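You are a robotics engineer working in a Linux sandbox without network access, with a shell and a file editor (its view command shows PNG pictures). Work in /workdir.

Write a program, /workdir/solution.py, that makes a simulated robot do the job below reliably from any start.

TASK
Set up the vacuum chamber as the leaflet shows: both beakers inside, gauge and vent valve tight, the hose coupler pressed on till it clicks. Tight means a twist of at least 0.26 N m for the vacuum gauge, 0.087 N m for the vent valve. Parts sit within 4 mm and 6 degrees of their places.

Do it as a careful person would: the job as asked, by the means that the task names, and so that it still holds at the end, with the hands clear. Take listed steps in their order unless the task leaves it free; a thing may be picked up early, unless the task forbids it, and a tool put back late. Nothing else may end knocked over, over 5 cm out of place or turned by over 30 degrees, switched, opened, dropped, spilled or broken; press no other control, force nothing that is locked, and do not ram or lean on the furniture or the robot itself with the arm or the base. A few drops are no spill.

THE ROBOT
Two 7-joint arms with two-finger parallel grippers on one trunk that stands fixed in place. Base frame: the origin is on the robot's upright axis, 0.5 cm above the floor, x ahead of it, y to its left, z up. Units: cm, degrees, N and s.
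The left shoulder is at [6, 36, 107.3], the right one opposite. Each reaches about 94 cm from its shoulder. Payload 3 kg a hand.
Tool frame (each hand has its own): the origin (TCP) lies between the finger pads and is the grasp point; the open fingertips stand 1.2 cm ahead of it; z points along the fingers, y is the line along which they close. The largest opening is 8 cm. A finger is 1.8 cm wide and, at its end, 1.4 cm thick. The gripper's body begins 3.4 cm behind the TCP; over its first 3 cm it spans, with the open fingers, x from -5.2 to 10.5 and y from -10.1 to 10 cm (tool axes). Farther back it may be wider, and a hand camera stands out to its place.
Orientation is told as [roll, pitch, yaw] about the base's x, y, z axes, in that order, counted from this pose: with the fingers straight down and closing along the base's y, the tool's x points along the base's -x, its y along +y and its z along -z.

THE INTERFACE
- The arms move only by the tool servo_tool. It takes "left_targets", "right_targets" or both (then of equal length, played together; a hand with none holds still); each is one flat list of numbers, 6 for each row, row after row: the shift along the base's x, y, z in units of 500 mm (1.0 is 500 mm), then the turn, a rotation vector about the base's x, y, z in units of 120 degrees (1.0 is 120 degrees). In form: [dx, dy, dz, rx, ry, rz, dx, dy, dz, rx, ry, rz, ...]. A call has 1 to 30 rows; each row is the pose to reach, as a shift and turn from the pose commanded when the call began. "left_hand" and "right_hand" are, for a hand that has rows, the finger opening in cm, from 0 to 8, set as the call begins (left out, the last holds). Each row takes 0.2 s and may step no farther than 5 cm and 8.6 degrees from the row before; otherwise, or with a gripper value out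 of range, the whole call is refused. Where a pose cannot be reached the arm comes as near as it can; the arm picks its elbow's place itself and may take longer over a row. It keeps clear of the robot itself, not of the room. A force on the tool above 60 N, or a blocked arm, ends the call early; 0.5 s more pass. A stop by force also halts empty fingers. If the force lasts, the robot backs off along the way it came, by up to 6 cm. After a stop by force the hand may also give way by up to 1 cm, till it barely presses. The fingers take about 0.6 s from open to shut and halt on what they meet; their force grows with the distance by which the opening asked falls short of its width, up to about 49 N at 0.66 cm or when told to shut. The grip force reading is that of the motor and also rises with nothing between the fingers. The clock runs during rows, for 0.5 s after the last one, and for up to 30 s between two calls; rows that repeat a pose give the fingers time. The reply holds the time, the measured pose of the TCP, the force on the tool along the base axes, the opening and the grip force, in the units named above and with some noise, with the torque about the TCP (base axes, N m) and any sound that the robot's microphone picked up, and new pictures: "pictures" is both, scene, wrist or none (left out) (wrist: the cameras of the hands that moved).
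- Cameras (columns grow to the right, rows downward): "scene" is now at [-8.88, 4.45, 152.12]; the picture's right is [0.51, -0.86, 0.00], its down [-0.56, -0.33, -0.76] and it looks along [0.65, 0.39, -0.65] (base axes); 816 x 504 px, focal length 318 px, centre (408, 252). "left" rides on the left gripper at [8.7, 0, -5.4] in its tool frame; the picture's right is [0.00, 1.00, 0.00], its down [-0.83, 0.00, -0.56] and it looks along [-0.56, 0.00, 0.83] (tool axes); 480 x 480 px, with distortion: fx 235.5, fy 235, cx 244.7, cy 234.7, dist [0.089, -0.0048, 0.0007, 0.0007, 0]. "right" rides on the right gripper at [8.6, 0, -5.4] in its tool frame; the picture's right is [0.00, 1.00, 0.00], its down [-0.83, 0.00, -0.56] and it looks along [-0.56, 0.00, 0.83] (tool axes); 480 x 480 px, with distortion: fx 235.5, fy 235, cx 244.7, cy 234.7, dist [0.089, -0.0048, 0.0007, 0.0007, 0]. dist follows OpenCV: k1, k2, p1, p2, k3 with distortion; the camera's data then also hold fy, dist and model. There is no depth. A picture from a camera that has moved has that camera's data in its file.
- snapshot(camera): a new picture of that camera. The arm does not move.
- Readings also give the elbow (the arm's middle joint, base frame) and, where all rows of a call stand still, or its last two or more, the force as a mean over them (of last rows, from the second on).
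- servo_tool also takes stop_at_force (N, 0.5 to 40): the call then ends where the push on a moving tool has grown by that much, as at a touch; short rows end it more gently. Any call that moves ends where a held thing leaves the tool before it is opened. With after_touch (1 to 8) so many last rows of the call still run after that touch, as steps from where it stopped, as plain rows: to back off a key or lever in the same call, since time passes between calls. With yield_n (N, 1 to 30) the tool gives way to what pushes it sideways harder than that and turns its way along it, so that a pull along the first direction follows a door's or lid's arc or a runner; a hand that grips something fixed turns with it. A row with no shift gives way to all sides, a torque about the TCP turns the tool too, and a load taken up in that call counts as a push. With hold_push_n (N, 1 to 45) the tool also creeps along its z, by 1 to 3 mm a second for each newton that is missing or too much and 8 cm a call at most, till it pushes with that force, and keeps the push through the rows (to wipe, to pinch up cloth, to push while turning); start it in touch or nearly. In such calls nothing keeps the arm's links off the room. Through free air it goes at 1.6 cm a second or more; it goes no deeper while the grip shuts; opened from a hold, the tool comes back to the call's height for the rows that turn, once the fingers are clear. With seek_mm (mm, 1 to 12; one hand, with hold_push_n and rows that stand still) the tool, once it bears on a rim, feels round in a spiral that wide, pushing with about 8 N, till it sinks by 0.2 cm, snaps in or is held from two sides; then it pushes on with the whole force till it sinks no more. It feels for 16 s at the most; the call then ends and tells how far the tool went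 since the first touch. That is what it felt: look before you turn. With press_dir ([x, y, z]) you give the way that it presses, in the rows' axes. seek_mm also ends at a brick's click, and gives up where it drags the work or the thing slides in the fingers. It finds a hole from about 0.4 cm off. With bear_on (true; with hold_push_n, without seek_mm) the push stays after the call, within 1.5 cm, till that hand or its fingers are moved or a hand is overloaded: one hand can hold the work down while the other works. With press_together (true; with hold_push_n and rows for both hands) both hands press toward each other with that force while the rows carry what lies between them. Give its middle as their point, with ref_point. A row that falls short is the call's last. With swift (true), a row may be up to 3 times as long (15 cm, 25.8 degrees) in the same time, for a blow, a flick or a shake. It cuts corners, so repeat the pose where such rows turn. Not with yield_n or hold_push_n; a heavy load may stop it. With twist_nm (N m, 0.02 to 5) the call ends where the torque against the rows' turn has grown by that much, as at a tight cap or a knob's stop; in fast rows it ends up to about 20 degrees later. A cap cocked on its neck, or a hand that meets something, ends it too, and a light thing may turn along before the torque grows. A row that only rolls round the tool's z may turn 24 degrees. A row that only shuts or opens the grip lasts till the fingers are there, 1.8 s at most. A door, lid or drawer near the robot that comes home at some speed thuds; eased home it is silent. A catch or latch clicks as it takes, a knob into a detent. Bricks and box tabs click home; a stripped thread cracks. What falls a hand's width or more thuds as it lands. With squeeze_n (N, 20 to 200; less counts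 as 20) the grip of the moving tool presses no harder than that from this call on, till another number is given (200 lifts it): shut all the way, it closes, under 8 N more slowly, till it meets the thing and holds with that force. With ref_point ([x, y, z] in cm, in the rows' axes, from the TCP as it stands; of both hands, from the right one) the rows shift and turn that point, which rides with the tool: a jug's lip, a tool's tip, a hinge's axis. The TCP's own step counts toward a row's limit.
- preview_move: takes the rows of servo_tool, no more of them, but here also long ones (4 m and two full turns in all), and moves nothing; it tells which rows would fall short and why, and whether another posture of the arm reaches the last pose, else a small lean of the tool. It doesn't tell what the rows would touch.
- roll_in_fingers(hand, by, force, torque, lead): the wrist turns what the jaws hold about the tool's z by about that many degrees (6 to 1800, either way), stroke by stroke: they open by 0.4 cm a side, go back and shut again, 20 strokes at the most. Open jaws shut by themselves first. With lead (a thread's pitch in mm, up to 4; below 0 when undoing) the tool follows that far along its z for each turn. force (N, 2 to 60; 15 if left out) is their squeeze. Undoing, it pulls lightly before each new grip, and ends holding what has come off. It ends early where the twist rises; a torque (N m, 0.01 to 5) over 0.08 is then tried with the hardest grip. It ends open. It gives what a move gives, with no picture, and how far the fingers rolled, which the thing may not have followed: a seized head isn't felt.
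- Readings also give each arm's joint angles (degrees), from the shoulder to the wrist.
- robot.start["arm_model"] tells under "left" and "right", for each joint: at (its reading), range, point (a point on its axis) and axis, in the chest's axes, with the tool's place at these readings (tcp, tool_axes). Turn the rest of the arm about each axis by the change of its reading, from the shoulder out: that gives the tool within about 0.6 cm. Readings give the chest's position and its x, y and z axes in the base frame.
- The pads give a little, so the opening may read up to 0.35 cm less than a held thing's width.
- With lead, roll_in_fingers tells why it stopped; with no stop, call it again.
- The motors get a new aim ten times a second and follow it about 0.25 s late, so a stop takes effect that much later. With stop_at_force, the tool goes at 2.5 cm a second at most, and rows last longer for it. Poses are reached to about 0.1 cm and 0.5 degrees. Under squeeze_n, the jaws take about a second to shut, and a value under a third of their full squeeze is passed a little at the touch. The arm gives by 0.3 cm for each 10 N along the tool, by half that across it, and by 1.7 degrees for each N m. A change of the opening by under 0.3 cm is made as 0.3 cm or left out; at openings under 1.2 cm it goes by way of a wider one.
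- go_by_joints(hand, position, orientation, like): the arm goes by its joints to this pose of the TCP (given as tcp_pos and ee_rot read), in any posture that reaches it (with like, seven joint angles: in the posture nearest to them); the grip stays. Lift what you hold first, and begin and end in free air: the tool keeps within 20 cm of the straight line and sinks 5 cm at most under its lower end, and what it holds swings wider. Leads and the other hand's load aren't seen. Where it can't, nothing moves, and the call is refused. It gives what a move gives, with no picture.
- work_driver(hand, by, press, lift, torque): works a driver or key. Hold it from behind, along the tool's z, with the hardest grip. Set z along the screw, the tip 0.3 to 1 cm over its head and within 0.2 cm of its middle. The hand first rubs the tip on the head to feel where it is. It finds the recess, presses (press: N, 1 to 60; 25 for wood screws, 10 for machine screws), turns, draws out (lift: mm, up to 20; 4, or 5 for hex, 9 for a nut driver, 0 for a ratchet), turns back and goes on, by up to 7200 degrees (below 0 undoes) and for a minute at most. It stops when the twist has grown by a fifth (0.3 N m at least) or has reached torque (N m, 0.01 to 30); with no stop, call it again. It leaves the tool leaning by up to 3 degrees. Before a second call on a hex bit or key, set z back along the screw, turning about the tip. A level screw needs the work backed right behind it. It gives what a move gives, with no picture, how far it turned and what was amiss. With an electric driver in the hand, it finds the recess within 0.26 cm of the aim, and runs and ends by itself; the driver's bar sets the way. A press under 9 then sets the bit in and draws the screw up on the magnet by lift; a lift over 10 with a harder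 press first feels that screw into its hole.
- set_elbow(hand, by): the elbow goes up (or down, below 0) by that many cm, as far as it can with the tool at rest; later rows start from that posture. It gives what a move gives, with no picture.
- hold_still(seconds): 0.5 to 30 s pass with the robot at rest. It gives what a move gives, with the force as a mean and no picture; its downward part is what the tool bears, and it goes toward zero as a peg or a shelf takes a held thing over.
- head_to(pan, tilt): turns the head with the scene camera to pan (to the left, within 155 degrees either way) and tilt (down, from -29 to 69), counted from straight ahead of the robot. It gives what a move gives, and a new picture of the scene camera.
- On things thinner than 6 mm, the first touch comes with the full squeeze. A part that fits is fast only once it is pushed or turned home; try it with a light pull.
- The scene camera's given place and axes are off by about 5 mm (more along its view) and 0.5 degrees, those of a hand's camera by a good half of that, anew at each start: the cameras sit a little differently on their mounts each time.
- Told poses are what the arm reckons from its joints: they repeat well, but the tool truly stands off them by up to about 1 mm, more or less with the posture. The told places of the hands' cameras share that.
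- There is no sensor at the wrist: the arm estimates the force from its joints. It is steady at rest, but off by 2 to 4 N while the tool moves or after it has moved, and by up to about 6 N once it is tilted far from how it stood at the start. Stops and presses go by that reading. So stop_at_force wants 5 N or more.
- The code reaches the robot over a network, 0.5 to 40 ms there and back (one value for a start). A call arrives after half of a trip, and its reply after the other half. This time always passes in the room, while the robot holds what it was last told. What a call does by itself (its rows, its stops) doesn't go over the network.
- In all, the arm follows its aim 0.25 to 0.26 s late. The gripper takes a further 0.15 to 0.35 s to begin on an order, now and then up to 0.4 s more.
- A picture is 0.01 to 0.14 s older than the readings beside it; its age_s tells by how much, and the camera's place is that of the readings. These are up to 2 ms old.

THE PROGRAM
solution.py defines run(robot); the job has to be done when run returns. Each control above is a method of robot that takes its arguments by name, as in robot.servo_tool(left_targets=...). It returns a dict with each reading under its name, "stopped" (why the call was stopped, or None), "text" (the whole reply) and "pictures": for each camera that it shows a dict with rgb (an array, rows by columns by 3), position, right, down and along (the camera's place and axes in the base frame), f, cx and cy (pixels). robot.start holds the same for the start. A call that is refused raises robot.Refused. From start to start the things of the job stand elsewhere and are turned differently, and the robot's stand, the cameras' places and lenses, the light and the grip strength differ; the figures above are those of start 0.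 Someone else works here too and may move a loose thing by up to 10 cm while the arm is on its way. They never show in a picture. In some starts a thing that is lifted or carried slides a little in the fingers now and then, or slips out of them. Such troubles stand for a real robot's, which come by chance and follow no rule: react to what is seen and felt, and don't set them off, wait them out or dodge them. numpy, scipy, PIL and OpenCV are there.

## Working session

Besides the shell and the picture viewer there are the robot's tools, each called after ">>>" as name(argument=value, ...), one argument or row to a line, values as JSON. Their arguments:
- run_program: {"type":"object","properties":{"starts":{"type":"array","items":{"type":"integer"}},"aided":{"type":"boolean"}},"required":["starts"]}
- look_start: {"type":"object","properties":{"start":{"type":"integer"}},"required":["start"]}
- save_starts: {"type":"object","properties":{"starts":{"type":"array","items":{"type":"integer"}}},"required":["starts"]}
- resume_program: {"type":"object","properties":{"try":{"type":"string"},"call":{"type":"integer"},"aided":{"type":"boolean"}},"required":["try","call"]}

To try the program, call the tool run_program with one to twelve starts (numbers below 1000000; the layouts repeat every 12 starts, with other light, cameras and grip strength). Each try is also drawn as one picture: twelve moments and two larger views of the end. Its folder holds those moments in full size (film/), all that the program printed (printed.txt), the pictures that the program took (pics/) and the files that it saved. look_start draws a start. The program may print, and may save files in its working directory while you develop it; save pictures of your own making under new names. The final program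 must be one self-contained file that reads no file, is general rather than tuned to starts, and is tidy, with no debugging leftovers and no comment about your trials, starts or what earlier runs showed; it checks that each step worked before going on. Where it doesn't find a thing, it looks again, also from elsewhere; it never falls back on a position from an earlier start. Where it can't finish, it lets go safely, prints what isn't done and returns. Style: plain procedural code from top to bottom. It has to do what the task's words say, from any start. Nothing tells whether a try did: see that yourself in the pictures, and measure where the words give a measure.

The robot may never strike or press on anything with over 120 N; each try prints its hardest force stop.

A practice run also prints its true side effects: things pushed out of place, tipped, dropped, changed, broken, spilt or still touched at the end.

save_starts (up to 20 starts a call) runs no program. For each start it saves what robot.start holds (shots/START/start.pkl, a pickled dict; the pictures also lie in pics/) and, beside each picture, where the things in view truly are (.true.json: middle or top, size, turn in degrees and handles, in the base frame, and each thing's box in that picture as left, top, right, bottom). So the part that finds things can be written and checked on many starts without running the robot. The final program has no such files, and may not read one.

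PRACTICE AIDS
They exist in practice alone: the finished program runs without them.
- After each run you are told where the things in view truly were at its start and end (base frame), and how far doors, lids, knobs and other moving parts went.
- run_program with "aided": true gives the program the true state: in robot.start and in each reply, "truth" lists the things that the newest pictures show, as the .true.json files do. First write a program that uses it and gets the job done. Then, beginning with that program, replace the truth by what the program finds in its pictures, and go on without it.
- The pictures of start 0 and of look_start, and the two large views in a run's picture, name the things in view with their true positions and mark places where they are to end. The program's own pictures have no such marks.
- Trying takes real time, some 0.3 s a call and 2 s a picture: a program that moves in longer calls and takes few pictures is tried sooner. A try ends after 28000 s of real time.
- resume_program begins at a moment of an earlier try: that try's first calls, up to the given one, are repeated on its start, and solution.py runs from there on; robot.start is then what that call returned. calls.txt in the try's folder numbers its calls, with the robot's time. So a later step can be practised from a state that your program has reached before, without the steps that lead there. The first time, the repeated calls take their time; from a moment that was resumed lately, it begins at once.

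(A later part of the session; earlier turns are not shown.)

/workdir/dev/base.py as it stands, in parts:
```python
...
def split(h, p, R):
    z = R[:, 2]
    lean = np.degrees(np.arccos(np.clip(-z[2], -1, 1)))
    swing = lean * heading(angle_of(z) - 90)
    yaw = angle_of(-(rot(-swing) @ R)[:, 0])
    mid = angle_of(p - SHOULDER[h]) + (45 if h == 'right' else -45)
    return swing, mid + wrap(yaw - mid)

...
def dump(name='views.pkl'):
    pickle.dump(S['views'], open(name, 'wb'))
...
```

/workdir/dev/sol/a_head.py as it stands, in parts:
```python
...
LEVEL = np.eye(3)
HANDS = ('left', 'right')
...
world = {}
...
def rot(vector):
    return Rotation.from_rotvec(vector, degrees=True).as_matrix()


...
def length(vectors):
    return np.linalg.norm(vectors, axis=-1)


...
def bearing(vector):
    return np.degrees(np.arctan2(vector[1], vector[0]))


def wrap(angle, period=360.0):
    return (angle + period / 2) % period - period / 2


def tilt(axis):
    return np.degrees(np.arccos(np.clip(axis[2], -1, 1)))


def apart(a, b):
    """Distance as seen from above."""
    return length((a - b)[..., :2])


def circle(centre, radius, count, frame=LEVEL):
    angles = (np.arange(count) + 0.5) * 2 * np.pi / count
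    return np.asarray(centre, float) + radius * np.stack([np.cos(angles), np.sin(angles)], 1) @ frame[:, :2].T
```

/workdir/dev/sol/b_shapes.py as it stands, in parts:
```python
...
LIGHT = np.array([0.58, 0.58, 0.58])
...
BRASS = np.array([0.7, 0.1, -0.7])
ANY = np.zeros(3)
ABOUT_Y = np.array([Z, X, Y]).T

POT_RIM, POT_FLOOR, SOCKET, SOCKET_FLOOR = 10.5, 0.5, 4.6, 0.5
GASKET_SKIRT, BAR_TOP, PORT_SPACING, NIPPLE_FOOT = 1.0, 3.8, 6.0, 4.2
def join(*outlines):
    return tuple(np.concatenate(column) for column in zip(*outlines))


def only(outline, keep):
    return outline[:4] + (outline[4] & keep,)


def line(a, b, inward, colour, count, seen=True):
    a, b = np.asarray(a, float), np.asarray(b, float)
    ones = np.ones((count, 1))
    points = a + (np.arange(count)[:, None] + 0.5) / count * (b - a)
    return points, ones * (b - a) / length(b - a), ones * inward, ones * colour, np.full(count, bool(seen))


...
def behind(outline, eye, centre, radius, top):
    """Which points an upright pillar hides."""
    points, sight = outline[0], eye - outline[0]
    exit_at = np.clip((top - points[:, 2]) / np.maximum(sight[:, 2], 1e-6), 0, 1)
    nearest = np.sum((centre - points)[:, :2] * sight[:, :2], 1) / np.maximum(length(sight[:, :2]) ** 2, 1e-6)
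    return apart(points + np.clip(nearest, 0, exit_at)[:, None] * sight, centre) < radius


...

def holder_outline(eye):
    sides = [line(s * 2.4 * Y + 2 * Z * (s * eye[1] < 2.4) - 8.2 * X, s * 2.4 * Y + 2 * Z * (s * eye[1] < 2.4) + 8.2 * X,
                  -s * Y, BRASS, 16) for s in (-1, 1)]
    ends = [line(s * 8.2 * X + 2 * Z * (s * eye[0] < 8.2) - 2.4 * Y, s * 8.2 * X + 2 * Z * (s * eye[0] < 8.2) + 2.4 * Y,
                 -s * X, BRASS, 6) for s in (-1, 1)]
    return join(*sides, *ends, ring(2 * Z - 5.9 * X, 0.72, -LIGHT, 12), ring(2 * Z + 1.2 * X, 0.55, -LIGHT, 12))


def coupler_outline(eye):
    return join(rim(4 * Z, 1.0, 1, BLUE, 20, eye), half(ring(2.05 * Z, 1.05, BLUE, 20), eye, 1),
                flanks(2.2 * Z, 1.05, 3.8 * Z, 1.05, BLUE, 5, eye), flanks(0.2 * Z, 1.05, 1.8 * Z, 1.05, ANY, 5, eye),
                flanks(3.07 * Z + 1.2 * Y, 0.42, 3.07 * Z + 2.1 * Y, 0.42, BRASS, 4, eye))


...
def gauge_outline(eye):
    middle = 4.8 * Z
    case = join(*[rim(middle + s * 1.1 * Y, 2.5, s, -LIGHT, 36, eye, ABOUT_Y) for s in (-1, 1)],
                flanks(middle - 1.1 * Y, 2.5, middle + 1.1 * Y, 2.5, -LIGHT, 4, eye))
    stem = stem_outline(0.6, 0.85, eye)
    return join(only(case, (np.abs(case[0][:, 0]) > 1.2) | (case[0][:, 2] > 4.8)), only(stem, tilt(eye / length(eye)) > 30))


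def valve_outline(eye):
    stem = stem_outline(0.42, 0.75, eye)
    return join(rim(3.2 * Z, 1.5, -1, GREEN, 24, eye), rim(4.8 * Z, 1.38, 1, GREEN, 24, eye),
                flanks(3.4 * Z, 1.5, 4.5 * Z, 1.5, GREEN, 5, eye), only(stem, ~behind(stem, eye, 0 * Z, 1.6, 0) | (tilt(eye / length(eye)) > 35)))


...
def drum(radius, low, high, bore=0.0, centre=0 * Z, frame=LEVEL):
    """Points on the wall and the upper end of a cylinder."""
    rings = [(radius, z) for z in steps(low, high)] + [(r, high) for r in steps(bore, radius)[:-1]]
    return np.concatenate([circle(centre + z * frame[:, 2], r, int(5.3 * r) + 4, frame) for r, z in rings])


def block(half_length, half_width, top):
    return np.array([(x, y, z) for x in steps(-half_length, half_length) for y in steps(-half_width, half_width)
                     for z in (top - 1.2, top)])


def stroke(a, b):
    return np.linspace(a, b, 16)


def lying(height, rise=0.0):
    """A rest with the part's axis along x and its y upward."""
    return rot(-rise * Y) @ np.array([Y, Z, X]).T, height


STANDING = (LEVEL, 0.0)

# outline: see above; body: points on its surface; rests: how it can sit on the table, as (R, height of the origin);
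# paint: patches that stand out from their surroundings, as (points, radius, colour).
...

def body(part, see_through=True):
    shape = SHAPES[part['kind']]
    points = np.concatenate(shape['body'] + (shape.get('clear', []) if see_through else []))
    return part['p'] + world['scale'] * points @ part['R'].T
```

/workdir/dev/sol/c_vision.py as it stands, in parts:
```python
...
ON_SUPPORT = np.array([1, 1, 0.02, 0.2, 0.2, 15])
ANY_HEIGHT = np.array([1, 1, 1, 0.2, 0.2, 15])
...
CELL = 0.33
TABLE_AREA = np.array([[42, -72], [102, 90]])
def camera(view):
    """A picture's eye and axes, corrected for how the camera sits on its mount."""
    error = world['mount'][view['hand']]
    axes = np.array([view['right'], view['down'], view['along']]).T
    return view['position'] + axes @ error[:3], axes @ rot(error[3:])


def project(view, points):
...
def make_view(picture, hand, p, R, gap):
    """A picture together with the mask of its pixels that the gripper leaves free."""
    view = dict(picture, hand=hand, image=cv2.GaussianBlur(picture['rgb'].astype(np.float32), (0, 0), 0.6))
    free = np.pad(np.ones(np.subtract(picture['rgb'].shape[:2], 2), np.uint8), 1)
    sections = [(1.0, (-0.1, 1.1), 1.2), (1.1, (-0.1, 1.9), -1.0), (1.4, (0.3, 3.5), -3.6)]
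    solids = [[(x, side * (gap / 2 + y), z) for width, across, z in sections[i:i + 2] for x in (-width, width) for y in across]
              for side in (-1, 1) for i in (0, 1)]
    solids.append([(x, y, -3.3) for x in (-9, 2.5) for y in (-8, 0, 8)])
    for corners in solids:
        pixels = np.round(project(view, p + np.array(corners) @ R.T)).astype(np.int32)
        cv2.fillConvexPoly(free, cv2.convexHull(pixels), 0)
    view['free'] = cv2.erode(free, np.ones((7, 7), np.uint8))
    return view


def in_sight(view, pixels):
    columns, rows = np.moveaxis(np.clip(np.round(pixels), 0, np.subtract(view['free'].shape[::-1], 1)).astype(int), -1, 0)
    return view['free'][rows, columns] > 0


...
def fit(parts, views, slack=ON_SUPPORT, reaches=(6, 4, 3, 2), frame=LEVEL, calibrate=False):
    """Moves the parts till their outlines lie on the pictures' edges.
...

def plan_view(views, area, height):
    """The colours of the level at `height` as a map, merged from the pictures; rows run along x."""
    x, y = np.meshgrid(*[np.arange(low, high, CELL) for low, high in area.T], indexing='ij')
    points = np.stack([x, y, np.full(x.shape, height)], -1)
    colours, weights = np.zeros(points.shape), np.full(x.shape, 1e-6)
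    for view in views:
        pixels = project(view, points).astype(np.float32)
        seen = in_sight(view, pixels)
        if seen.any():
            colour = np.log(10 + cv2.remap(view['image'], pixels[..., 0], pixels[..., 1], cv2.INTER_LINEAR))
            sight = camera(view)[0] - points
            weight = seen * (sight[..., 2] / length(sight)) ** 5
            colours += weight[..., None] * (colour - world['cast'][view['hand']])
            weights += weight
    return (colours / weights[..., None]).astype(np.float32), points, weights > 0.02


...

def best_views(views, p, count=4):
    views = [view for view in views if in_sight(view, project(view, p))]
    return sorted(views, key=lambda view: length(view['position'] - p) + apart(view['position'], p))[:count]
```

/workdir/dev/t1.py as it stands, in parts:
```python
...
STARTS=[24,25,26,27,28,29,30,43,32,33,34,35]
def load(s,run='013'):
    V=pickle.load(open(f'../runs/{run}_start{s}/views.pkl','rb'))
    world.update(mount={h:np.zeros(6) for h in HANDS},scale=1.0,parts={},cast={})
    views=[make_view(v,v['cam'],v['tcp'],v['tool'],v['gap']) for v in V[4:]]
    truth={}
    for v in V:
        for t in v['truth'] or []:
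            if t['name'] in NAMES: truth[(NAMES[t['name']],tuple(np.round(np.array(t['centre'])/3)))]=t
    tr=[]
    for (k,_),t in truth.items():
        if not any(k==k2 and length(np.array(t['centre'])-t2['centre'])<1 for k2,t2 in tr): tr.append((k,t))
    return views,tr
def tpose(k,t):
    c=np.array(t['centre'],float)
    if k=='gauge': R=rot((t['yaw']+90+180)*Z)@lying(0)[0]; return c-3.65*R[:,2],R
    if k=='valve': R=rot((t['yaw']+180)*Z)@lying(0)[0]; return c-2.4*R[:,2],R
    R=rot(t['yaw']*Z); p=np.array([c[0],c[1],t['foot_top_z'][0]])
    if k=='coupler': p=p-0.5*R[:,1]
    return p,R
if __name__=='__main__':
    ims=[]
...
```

View /workdir/pics/m.png

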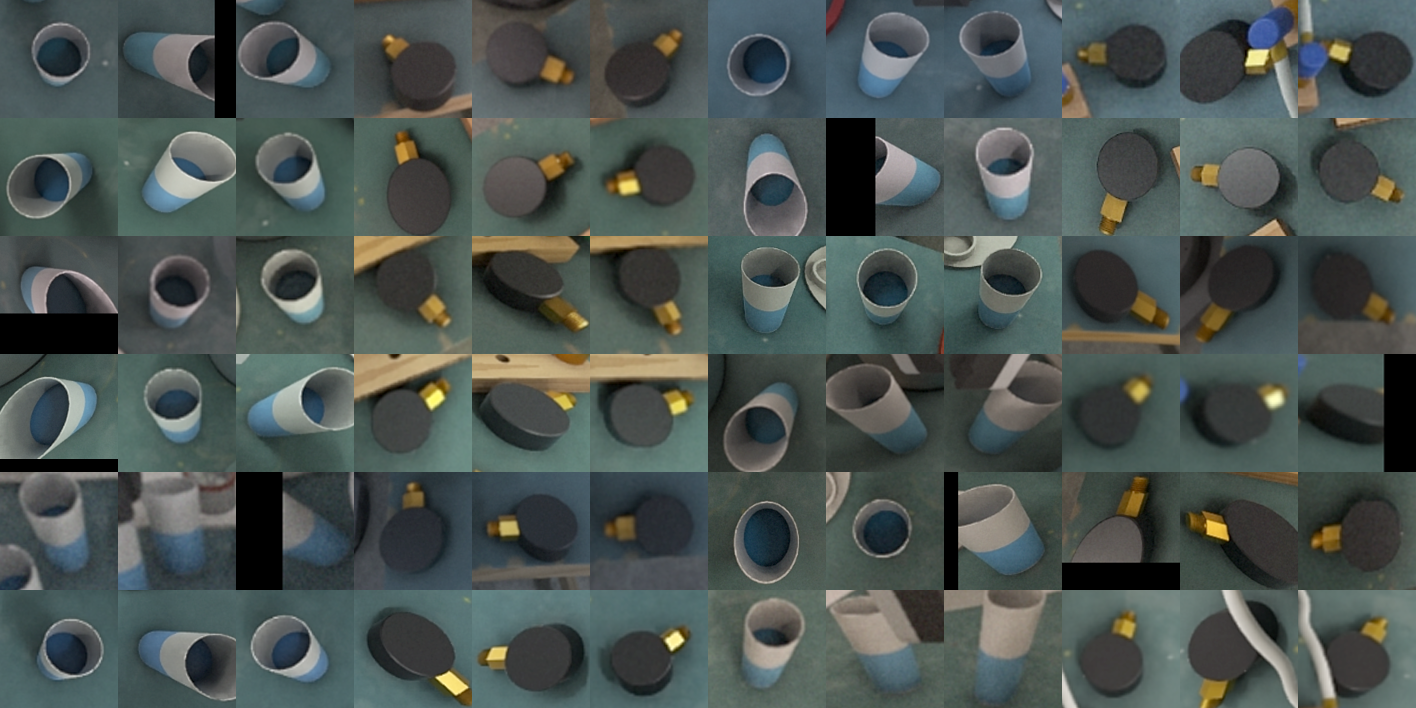

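```bash
cd /workdir/dev; cat > t5.py <<'EOF'
from t1 import *
B=np.array([[1,1,1],[1,0,-1],[-.5,1,-.5]])/np.array([[3],[1],[1]])
D={}
def samp(v,P):
    px=project(v,np.atleast_2d(P)); ok=in_sight(v,px)
    if not ok.all(): return None
    i=np.round(px).astype(int); return np.median(np.log(10+v['image'][i[:,1],i[:,0]]),0)
for s in STARTS:
    views,tr=load(s); T=[t for k,t in tr if k=='pot'][0]['foot_top_z'][0]
    V=pickle.load(open(f'../runs/013_start{s}/views.pkl','rb'))[4:]
    for h in HANDS:
        world['cast'][h]=np.zeros(3); vs=[v for v in views if v['hand']==h]
        col,pl,seen=plan_view(vs,np.array([[55,-30],[90,50]]),T); tab=np.median(col[seen],0)
        fin=[]
        for v in vs:
            P=np.array([(1.0,sd*(4+y),z) for sd in(-1,1) for y,z in((1.2,-1.6),(1.5,-2.2),(1.8,-2.6))])@v['tool'].T+v['tcp']
            i=np.round(project(v,P)).astype(int); fin.append(np.log(10+v['image'][i[:,1],i[:,0]]))
        fin=np.median(np.concatenate(fin),0)
        D.setdefault('table',[]).append((B@(tab-tab),B@(tab-fin),B@tab))
        for k,t in tr:
            p,R=tpose(k,t)
            for v in best_views(vs,p,3):
                e=v['position']-p; e[2]=0; e/=length(e); ob=apart(v['position'],p)/(v['position']-p)[2]
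                pts={'gauge':{'back':[0,1.1,4.8],'brass':[0,0,1.5]},'valve':{'green':[0,0,4]},'coupler':{'cobalt':[0,0,3.3]},'holder':{'wood':[-2.5,0,2]},'lid':{'bar':[3,0,3.8]},'carrier':{'plate':[0,5.5,.45]},'gasket':{'red':[8.55,0,1.6]},
                     'beaker':({'band':R.T@(e*2.2+2.3*Z),'white':R.T@(e*2.45+6*Z)} if ob>.5 else {'liquid':[0,0,4.45]} if ob<.3 else {})}.get(k,{})
                for n,q in pts.items():
                    c=samp(v,p+R@np.array(q))
                    if c is not None: D.setdefault(n,[]).append((B@(c-tab),B@(c-fin),B@c))
for n,d in D.items():
    d=np.array(d); print('%-7s'%n,len(d),' || '.join(' '.join('%5.2f[%5.2f %5.2f]'%tuple(np.percentile(d[:,j,i],[50,8,92])) for i in range(3)) for j in range(2)))
EOF
python3 t5.py
```

```text
table   24  0.00[ 0.00  0.00]  0.00[ 0.00  0.00]  0.00[ 0.00  0.00] || -0.56[-0.79 -0.36] -0.17[-0.26 -0.13]  0.10[ 0.08  0.14]
plate   56  0.86[ 0.65  1.00]  0.24[ 0.19  0.35] -0.11[-0.13 -0.07] ||  0.28[ 0.05  0.51]  0.07[ 0.03  0.10]  0.00[-0.01  0.02]
liquid  7 -0.76[-0.87 -0.66] -0.49[-0.58 -0.39] -0.02[-0.10  0.05] || -1.18[-1.37 -1.01] -0.67[-0.76 -0.56]  0.11[ 0.04  0.14]
band    70  0.02[-0.31  0.32] -0.40[-0.53 -0.32] -0.01[-0.08  0.06] || -0.48[-0.75 -0.26] -0.60[-0.70 -0.53]  0.11[ 0.05  0.17]
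white   57  0.54[ 0.26  0.79]  0.22[ 0.17  0.34] -0.10[-0.12 -0.06] ||  0.03[-0.24  0.24]  0.04[ 0.01  0.08]  0.01[-0.00  0.03]
red     27 -0.23[-0.36  0.05]  1.15[ 0.93  1.41] -0.45[-0.57 -0.30] || -0.66[-0.82 -0.46]  1.01[ 0.79  1.25] -0.34[-0.45 -0.20]
bar     51  0.58[ 0.36  0.76]  0.21[ 0.16  0.33] -0.11[-0.14 -0.07] || -0.04[-0.36  0.30]  0.03[ 0.01  0.07] -0.01[-0.02  0.00]
back    39 -0.53[-0.73 -0.06]  0.17[ 0.13  0.26] -0.13[-0.17 -0.09] || -1.09[-1.48 -0.67] -0.00[-0.03  0.02] -0.02[-0.04  0.01]
brass   43  0.11[-0.61  0.72]  1.26[ 0.62  1.60]  0.18[-0.01  0.28] || -0.48[-1.07  0.02]  1.07[ 0.47  1.38]  0.28[ 0.09  0.40]
green   39 -0.22[-1.07  0.19]  0.03[-0.14  0.49]  0.49[ 0.36  0.68] || -0.87[-1.49 -0.51] -0.18[-0.31  0.31]  0.60[ 0.46  0.79]
cobalt  37  0.12[-0.46  0.29] -0.85[-0.98 -0.63] -0.20[-0.26 -0.04] || -0.59[-1.02 -0.35] -1.04[-1.16 -0.80] -0.09[-0.16  0.05]
wood    45  0.42[ 0.16  0.62]  0.87[ 0.72  1.10] -0.05[-0.15  0.06] || -0.17[-0.45 -0.00]  0.69[ 0.57  0.93]  0.06[-0.02  0.16]
```

```bash
cd /workdir/dev; python3 - <<'EOF'
s=open('sol/b_shapes.py').read()
i=s.index("# outline: see above"); j=s.index("def body(")
s=s[:i]+'''# Middle and spread of each colour as log lightness, warmth and greenness against the grey of the fingers.
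COLOURS = {
    'white': ((0.15, 0.04, 0.0), (0.4, 0.13, 0.06)),
    'steel': ((-0.9, 0.0, 0.0), (0.8, 0.1, 0.05)),
    'black': ((-1.1, 0.0, -0.02), (0.55, 0.1, 0.05)),
    'red': ((-0.65, 1.0, -0.34), (0.6, 0.4, 0.2)),
    'green': ((-0.85, -0.12, 0.6), (0.7, 0.4, 0.22)),
    'sky': ((-0.7, -0.64, 0.11), (0.7, 0.17, 0.11)),
    'cobalt': ((-0.6, -1.0, -0.08), (0.6, 0.3, 0.14)),
    'brass': ((-0.5, 1.0, 0.27), (0.7, 0.42, 0.14)),
    'wood': ((-0.2, 0.72, 0.06), (0.5, 0.3, 0.14)),
}

# outline: see above; body and clear: points on the opaque and the transparent surface; rests: how the part can sit
# on the table, as (R, height of its origin); paint: patches of one colour, as (points, radius around them, colour).
SHAPES = {
    'gasket': dict(outline=gasket_outline, rests=[STANDING], body=[drum(9.3, 0, 1.6, 7.8)],
                   paint=[(circle(1.5 * Z, 8.55, 60), 0.6, 'red')]),
    'carrier': dict(outline=carrier_outline, rests=[STANDING],
                    body=[drum(7.95, 0, 0.45), drum(0.9, 1, 9), *[drum(2.6, 1.6, 1.6, 2.6, s * SOCKET * X) for s in (-1, 1)]],
                    paint=[([0.5 * Z], 7.7, 'white')]),
    'pot': dict(outline=pot_outline, rests=[STANDING], body=[drum(8.5, 0, POT_RIM, 8.5)],
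                paint=[(circle(POT_RIM * Z, 8.42, 160), 0.25, 'white'), ([POT_RIM * Z], 8.3, 'steel')]),
    'holder': dict(outline=holder_outline, rests=[STANDING], body=[block(8.2, 2.4, 2), drum(0.5, 2, 3.6, 0, 6.8 * X)],
                   paint=[(stroke(2 * Z - 6 * X, 2 * Z + 6 * X), 2.2, 'wood')]),
    'lid': dict(outline=lid_outline, rests=[STANDING],
                body=[block(7.5, 1.2, BAR_TOP), drum(0.6, 4, 6, 0, PORT_SPACING * X)], clear=[drum(9.6, 0, 1.6)],
                paint=[(stroke(BAR_TOP * Z - 6.4 * X, BAR_TOP * Z + 4 * X), 1.1, 'white'),
                       ([PORT_SPACING * X + 4.6 * Z], 0.6, 'brass')]),
    'beaker': dict(outline=beaker_outline, rests=[STANDING, lying(2.03, 4.1)],
                   body=[drum(2.2, 0, 3.5, 2.2), drum(2.6, 4.5, 8, 2.6)],
                   paint=[([1.2 * Z], 1.8, 'sky'), (circle(7.5 * Z, 2.3, 30), 0.4, 'white')]),
    'coupler': dict(outline=coupler_outline, rests=[(LEVEL, 2.0)],
                    body=[drum(1.05, 0, 4), drum(0.45, 1, 4, 0, 3.07 * Z, ABOUT_Y)],
                    paint=[([3.3 * Z], 0.9, 'cobalt'), ([3.07 * Z + 1.7 * Y], 0.45, 'brass')]),
    'gauge': dict(outline=gauge_outline, rests=[lying(1.1)],
                  body=[drum(0.8, 0, 2.3), *[drum(2.5, -s * 1.1, s * 1.1, 0, 4.8 * Z, ABOUT_Y) for s in (-1, 1)]],
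                  paint=[([4.8 * Z + 0.8 * Y], 2.4, 'black'), (stroke(0.5 * Z, 1.7 * Z), 0.6, 'brass')]),
    'valve': dict(outline=valve_outline, rests=[lying(1.5)], body=[drum(0.7, 0, 3), drum(1.5, 3.2, 4.8)],
                  paint=[([4 * Z], 1.1, 'green'), (stroke(0.6 * Z, 2 * Z), 0.55, 'brass')]),
}


'''+s[j:]
s=s.replace("ANY = np.zeros(3)\n","BLACK = np.array([0.2, -0.75, -0.6])\nANY = np.zeros(3)\n")
s=s.replace("2.5, s, -LIGHT, 36","2.5, s, BLACK, 36").replace("2.5, -LIGHT, 4, eye","2.5, BLACK, 4, eye")
open('sol/b_shapes.py','w').write(s)
s=open('sol/c_vision.py').read()
i=s.index("def plan_view"); j=s.index("def best_views")
s=s[:i]+'''def hues(pixels):
    """Log lightness, warmth and greenness."""
    return np.log(10 + np.maximum(pixels, 0)) @ np.array([[1 / 3, 1, -0.5], [1 / 3, 0, 1], [1 / 3, -1, -0.5]], np.float32)


def finger_grey(view):
    points = np.array([(1.0, side * (view['gap'] / 2 + y), z) for side in (-1, 1) for y, z in ((1.2, -1.6), (1.5, -2.2), (1.8, -2.6))])
    columns, rows = np.round(project(view, view['p'] + points @ view['R'].T)).astype(int).T
    return hues(view['image'][rows, columns])


def map_places(area, height):
    x, y = np.meshgrid(*[np.arange(low, high, CELL) for low, high in area.T], indexing='ij')
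    return np.stack([x, y, np.full(x.shape, height)], -1)


def colour_map(views, places, colour):
    """How well each place has the colour, merged from the pictures that show it."""
    likeness, weights = np.zeros(places.shape[:2]), np.full(places.shape[:2], 0.01)
    for view in views:
        pixels = project(view, places).astype(np.float32)
        sight = camera(view)[0] - places
        weight = in_sight(view, pixels) * (sight[..., 2] / length(sight)) ** 3
        hue = hues(cv2.remap(view['image'], pixels[..., 0], pixels[..., 1], cv2.INTER_LINEAR)) - world['grey'][view['hand']]
        likeness += weight / (1 + length((hue - colour[0]) / colour[1]) ** 2 / 4) ** 3
        weights += weight
    return (likeness / weights).astype(np.float32)


def patch_kernel(points, radius):
    """Weighs a patch of a map against a band around it."""
    span = int((length(points[:, :2]).max() + radius + 1.6) / CELL)
    cells = np.stack(np.mgrid[-span:span + 1, -span:span + 1], -1) * CELL
    outside = cKDTree(points[:, :2]).query(cells)[0] - radius
    patch, band = outside < 0, (outside > 0.25) & (outside < min(0.6 + radius, 1.5))
    return (patch / patch.sum() - 0.7 * band / band.sum()).astype(np.float32)


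def likely_poses(kind, R0, height, views, area, count=3):
    """The poses at `height`, turned from R0 about the upright, in which the part's paint agrees best with the pictures."""
    yaws = np.arange(0, 360, 15)
    scores = 1.0
    for points, radius, colour in SHAPES[kind]['paint']:
        points = world['scale'] * np.array(points) @ R0.T
        likeness = colour_map(views, map_places(area, height + points[:, 2].mean()), COLOURS[colour])
        contrast = [cv2.filter2D(likeness, -1, patch_kernel(points @ rot(yaw * Z).T, radius)) for yaw in yaws]
        scores = scores * np.maximum(contrast, 0.01)
    places, best, turn = map_places(area, height), scores.max(0), scores.argmax(0)
    poses, least = [], 0.15 * best.max()
    for _ in range(count):
        cell = np.unravel_index(np.argmax(best), best.shape)
        if best[cell] > least:
            poses.append((places[cell], rot(yaws[turn[cell]] * Z) @ R0, best[cell] ** (1 / len(SHAPES[kind]['paint']))))
        best[apart(places, places[cell]) < 3] = 0
    return poses


'''+s[j:]
s=s.replace("view = dict(picture, hand=hand, image","view = dict(picture, hand=hand, p=p, R=R, gap=gap, image")
open('sol/c_vision.py','w').write(s)
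s=open('t1.py').read()
s=s.replace("    truth={}\n","    world['grey']={h:np.median(np.concatenate([finger_grey(v) for v in views if v['hand']==h]),0) for h in HANDS}\n    truth={}\n")
open('t1.py','w').write(s[:s.index("if __name__")])
EOF
cat > t3.py <<'EOF'
from t1 import *
for s in STARTS:
    views,tr=load(s); T=[t for k,t in tr if k=='pot'][0]['foot_top_z'][0]
    t0=time.time(); out=[]
    for kind in SHAPES:
        R0,hh=SHAPES[kind]['rests'][0]
        poses=likely_poses(kind,R0,T+hh,views,TABLE_AREA,4)
        res=[]
        for p,R,sc in poses:
            e=min(length(p-tpose(k,t)[0]) for k,t in tr if k==kind)
            res.append(('*%d(%.1f)'%(100*sc,e)) if e<1.8 else '%d'%(100*sc))
        out.append(kind[:3]+' '+' '.join(res))
    print(s,'%.0fs'%(time.time()-t0),'|'.join(out))
EOF
python3 t3.py
```

```text
24 4s gas *71(0.2) 13 12|car *72(0.1) 43 41 40|pot *41(0.2) 18 17 17|hol *57(0.7) 46 45 31|lid *44(0.3) 23|bea *28(0.7) *21(0.5) 13|cou *46(0.1)|gau *63(0.6)|val *59(0.5)
25 4s gas *63(0.2)|car *59(0.2) 39 39 38|pot *41(0.1) 20 19 18|hol *62(0.3) 50 46 34|lid *36(0.8) 18 18 17|bea *33(0.6) *23(0.5)|cou *46(0.2)|gau *55(0.8)|val *42(0.3)
26 4s gas *82(0.3)|car *52(0.1) 43 40 39|pot *47(0.4) 20 19 19|hol *64(0.5) 52 48 37|lid *42(0.4) 18|bea *30(0.5) *23(0.1) 22 19|cou *58(0.1)|gau *56(0.4)|val *37(0.3) 17 16
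27 4s gas *40(0.3) 8 8|car *73(0.3) 42 41 40|pot *34(0.2) 19 18 17|hol *64(0.4) 52 49 37|lid *47(0.3) 26|bea *30(1.0) *27(0.6) 25 20|cou *46(0.7)|gau *61(0.1)|val *38(0.4)
28 4s gas *66(0.4)|car *55(0.2) 42 40 34|pot *28(0.8) 20 19 18|hol *60(0.4) 48 46 33|lid *33(0.3) 15|bea *25(0.7) *18(0.5)|cou *49(0.4)|gau *52(0.8) 27 25 22|val *55(0.7)
29 4s gas *72(0.1)|car *69(0.2) 39 37 37|pot *29(0.3) 17 17 17|hol *17(0.3) 16 15 15|lid *32(0.4) 22 18 16|bea *37(0.6) *20(0.1) 15|cou *51(0.3)|gau *44(0.6)|val *58(0.3)
30 4s gas *87(0.1)|car *65(0.1) 40 39 38|pot *35(0.5) 20 17 17|hol *67(0.5) 53 52 37|lid *37(0.0) 22 16 15|bea *35(0.5) *29(0.2)|cou *48(0.1)|gau *47(0.4) 22 18|val *52(0.3)
43 4s gas *29(0.2)|car *57(0.2) 40 40 35|pot *36(0.3) 20 19 16|hol *52(0.3) 42 40 29|lid *35(0.4) 14|bea *37(0.5) *32(0.6)|cou *31(0.2)|gau *56(0.8) 22|val *39(0.4)
32 4s gas *33(0.2) 5 5 5|car *57(0.2) 53 46 44|pot *41(0.4) 20 19 18|hol *51(0.4) 41 40 28|lid *39(0.4)|bea *38(0.4) *36(0.3)|cou *21(0.3)|gau *47(0.4)|val *44(0.1) 18
33 4s gas *54(0.1)|car *53(0.3) 47 43 40|pot *38(0.4) 19 19 19|hol *64(0.2) 52 50 36|lid *54(0.5) 31|bea *34(0.4) *26(0.3)|cou *64(0.5)|gau *38(0.1)|val *56(1.0)
34 4s gas *34(0.4) 8 5|car *67(0.4) 41 40 39|pot *34(0.5) 21 18 18|hol *35(0.4) 31 28 21|lid *37(0.3) 19|bea *27(0.9) *18(0.8) 15 14|cou *54(0.4)|gau *44(0.6)|val *43(0.5)
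35 4s gas *59(0.1)|car *74(0.3) 42 42 39|pot *41(0.0) 23 21 20|hol *54(0.9) 41 41 31|lid *45(0.1) 24 18|bea *37(0.5) *34(0.7)|cou *38(0.3)|gau *43(0.3) 24|val *52(0.7)
```

```bash
cd /workdir/dev; python3 - <<'EOF'
s=open('sol/b_shapes.py').read()
s=s.replace("'red': ((-0.65, 1.0, -0.34), (0.6, 0.4, 0.2))","'red': ((-0.65, 1.1, -0.3), (0.6, 0.5, 0.28))").replace("'wood': ((-0.2, 0.72, 0.06), (0.5, 0.3, 0.14))","'wood': ((-0.2, 0.8, 0.08), (0.5, 0.38, 0.2))")
i=s.index("def holder_outline"); j=s.index("def coupler_outline")
s=s[:i]+'''def holder_outline(eye):
    edges = []
    for out, reach, along, count in ((Y, 2.4, 8.2 * X, 16), (-Y, 2.4, 8.2 * X, 16), (X, 8.2, 2.4 * Y, 10), (-X, 8.2, 2.4 * Y, 10)):
        middle = reach * out + 2 * Z * (eye @ out < reach)
        edges.append(line(middle - along, middle + along, -out, BRASS, count))
    return join(*edges)


'''+s[j:]
s=s.replace("body=[block(8.2, 2.4, 2), drum(0.5, 2, 3.6, 0, 6.8 * X)]","body=[block(8.2, 2.4, 2)]")
s=s.replace("only(stem, ~behind(stem, eye, 0 * Z, 1.6, 0) | (tilt(eye / length(eye)) > 35))","only(stem, tilt(eye / length(eye)) > 35)")
s=s.replace("paint=[([0.5 * Z], 7.7, 'white')]),","paint=[([0.5 * Z], 7.7, 'white')], spins=range(0, 180, 20)),")
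s=s.rstrip('\n')+'''


def middle(part):
    return body(part, see_through=False).mean(0)


'''
open('sol/b_shapes.py','w').write(s)
s=open('sol/c_vision.py').read()
s+='''def find(name, views, area, slack=ON_SUPPORT):
    """The best explanation of the pictures by the named part resting on the table within `area`, or None."""
    kind = name.split()[-1]
    twins = [middle(o) for other, o in world['parts'].items() if o['kind'] == kind and other != name]
    best, best_merit = None, 0.0
    for R0, height in SHAPES[kind]['rests']:
        for p, R, paint in likely_poses(kind, R0, world['table'] + height * world['scale'], views, area):
            for spin in SHAPES[kind].get('spins', [0]):
                trial = dict(name=name, kind=kind, p=p, R=R @ rot(spin * Z))
                fit([trial], best_views(views, middle(trial)), slack)
                if trial['match'] * paint > best_merit and all(apart(middle(trial), twin) > 4 for twin in twins):
                    best, best_merit = trial, trial['match'] * paint
    return best


'''
open('sol/c_vision.py','w').write(s)
EOF
cat > t6.py <<'EOF'
from t1 import *
NAMESQ=['gasket','carrier','pot','holder','lid','first beaker','second beaker','coupler','gauge','valve']
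def errs(part,tr):
    best=None
    for k,t in tr:
        if k==part['kind']:
            p,R=tpose(k,t); e=length(part['p']-p)
            a=np.degrees(np.arccos(np.clip(part['R'][:,2]@R[:,2],-1,1))) if k in('gauge','valve','beaker','gasket','pot') else abs(wrap(bearing(part['R'][:,0])-t['yaw'],180 if k in('carrier','holder') else 360))
            if best is None or e<best[0]: best=(e,a)
    return best
def analyse(views):
    world['table']=74.0; parts=world['parts']
    for n in NAMESQ:
        f=find(n,views,TABLE_AREA,ANY_HEIGHT if len(parts)<2 else ANY_HEIGHT*[1,1,.2,1,1,1])
        if f: parts[n]=f
        if n in('carrier','lid'):
            fit(list(parts.values()),views,ANY_HEIGHT,(6,4,3),calibrate=True)
            world['table']=np.median([p['p'][2] for p in parts.values()])
    fit(list(parts.values()),views,ANY_HEIGHT,(4,3,2,2),calibrate=True)
    world['table']=np.median([parts[n]['p'][2] for n in NAMESQ[:5]])
if __name__=='__main__':
  out={}
  for s in STARTS:
    views,tr=load(s); T=[t for k,t in tr if k=='pot'][0]['foot_top_z'][0]
    t0=time.time(); analyse(views)
    print(s,'%.0fs'%(time.time()-t0),'dT %.2f sc %.3f'%(world['table']-T,world['scale']),'|'.join('%s %d %.2f %d'%(p['kind'][:3],100*p['match'],*errs(p,tr)) for p in world['parts'].values()))
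    print('     ',world['mount']['left'],world['mount']['right'], np.array([p['p'][2]-T for p in world['parts'].values()]))
    out[s]=dict(world)
  pickle.dump(out,open('worlds.pkl','wb'))
EOF
python3 t6.py
```

```text
24 9s dT 0.05 sc 0.999 gas 89 0.16 0|car 91 0.09 0|pot 82 0.06 0|hol 89 0.08 0|lid 87 0.03 0|bea 79 0.14 0|bea 81 0.12 0|cou 82 0.16 0|gau 74 0.10 0|val 71 0.14 0
      [-0.06 -0.1   0.16 -0.23 -0.16  0.22] [ 0.16  0.33  0.5   0.01 -0.14  0.21] [-0.16  0.08  0.05  0.05  0.01  0.09  0.08  2.12  1.19  1.61]
25 8s dT -0.02 sc 0.997 gas 85 0.15 0|car 88 0.13 0|pot 83 0.07 0|hol 95 0.08 0|lid 92 0.05 0|bea 82 0.10 0|bea 83 0.17 0|cou 85 0.02 0|gau 81 0.46 3|val 72 0.11 0
      [-0.16  0.12  0.17 -0.1   0.26 -0.14] [ 0.03 -0.14  0.29 -0.12  0.09 -0.72] [-0.1   0.1   0.06 -0.05 -0.02  0.03  0.13  1.99  0.97  1.45]
26 7s dT 0.04 sc 0.998 gas 89 0.10 0|car 88 0.11 0|pot 80 0.12 0|hol 92 0.06 0|lid 89 0.06 0|bea 85 0.10 0|bea 91 0.11 0|cou 83 0.08 2|gau 77 0.12 0|val 61 0.14 1
      [-0.02 -0.01 -0.08 -0.2   0.17 -0.27] [ 0.06  0.16 -0.31  0.   -0.05 -0.18] [-0.09  0.1   0.1   0.04 -0.01  0.09  0.11  1.99  1.01  1.54]
27 7s dT -0.04 sc 0.999 gas 86 0.16 0|car 91 0.10 0|pot 84 0.08 0|hol 92 0.11 0|lid 93 0.07 0|bea 83 0.04 0|bea 88 0.04 0|cou 89 0.16 1|gau 71 0.07 0|val 82 0.08 0
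      [ 0.3  -0.13 -0.15 -0.33  0.03  0.19] [ 0.05  0.01  0.38 -0.01  0.18 -0.05] [-0.15  0.01  0.   -0.04 -0.05  0.03 -0.03  1.99  1.14  1.49]
28 7s dT 0.11 sc 1.001 gas 92 0.05 0|car 89 0.19 0|pot 81 0.14 0|hol 92 0.20 0|lid 88 0.14 0|bea 83 0.23 0|bea 82 0.17 0|cou 89 0.20 1|gau 60 0.23 0|val 75 0.25 0
      [-0.47  0.32  0.19  0.04 -0.06  0.01] [ 0.03 -0.21 -0.14  0.16  0.18  0.11] [-0.03  0.14  0.12  0.11  0.03  0.2   0.14  2.18  1.29  1.68]
29 7s dT 0.06 sc 0.999 gas 82 0.13 0|car 89 0.14 0|pot 82 0.12 0|hol 97 0.11 0|lid 87 0.10 0|bea 73 0.14 0|bea 80 0.12 0|cou 81 0.11 1|gau 66 0.27 1|val 62 0.06 0
      [-0.08 -0.15 -0.04 -0.19  0.01  0.17] [-0.24 -0.18  0.08  0.08  0.03 -0.05] [-0.08  0.1   0.07  0.06  0.02  0.12  0.11  2.06  1.28  1.52]
30 7s dT 0.02 sc 1.000 gas 87 0.08 0|car 89 0.11 0|pot 82 0.05 0|hol 88 0.14 0|lid 92 0.08 0|bea 83 0.10 0|bea 86 0.11 0|cou 87 0.24 0|gau 68 0.22 1|val 69 0.15 0
      [-0.03 -0.07  0.33 -0.06 -0.05  0.18] [ 0.01 -0.25  0.01  0.05 -0.   -0.05] [-0.06  0.09  0.02  0.05 -0.01  0.08  0.09  2.11  1.19  1.56]
43 8s dT -0.01 sc 1.000 gas 86 0.15 0|car 86 0.03 0|pot 79 0.06 0|hol 86 0.11 0|lid 86 0.05 0|bea 76 0.08 0|bea 73 0.06 0|cou 81 0.09 0|gau 65 0.20 1|val 60 0.13 0
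      [ 0.1   0.21  0.26 -0.01  0.33  0.01] [-0.27 -0.3   0.73  0.13  0.01 -0.25] [-0.13  0.02 -0.02  0.11 -0.01  0.06  0.03  2.04  1.29  1.62]
32 8s dT -0.02 sc 0.999 gas 93 0.11 0|car 90 0.05 0|pot 85 0.12 0|hol 92 0.05 0|lid 90 0.05 0|bea 80 0.11 0|bea 65 0.14 0|cou 83 0.17 0|gau 71 0.14 0|val 79 0.04 0
      [ 0.12 -0.    0.73 -0.02  0.09 -0.25] [ 0.1  -0.23 -0.34  0.17 -0.08  0.13] [-0.11  0.05 -0.   -0.02 -0.05  0.05  0.1   2.06  1.01  1.52]
33 8s dT -0.06 sc 0.998 gas 89 0.17 0|car 91 0.07 0|pot 85 0.06 0|hol 84 0.07 0|lid 89 0.09 0|bea 85 0.12 0|bea 81 0.07 0|cou 87 0.13 1|gau 66 0.11 0|val 60 0.23 0
      [ 0.1   0.03  0.68 -0.1  -0.05  0.26] [ 0.01  0.38  0.22  0.31  0.11 -0.  ] [-0.13  0.03  0.02 -0.06 -0.07  0.08  0.05  1.93  0.99  1.28]
34 7s dT -0.10 sc 0.998 gas 86 0.26 0|car 90 0.09 0|pot 84 0.06 0|hol 91 0.11 0|lid 91 0.13 0|bea 82 0.10 0|bea 88 0.08 0|cou 88 0.14 0|gau 82 0.09 0|val 75 0.11 0
      [ 0.11  0.35  0.47 -0.31  0.29 -0.17] [-0.01 -0.22  0.   -0.12 -0.21  0.09] [-0.22 -0.07 -0.05 -0.1  -0.13 -0.04 -0.05  1.92  1.03  1.39]
35 8s dT -0.03 sc 0.998 gas 91 0.08 0|car 91 0.08 0|pot 83 0.10 0|hol 91 0.14 0|lid 88 0.11 0|bea 82 0.07 0|bea 71 0.15 0|cou 87 0.26 1|gau 63 0.16 1|val 77 0.17 0
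      [ 0.25 -0.02 -0.08 -0.01 -0.42 -0.1 ] [-0.25  0.35  0.79  0.09  0.02 -0.28] [-0.03  0.06 -0.01 -0.04 -0.06  0.06  0.14  1.89  1.05  1.44]
```

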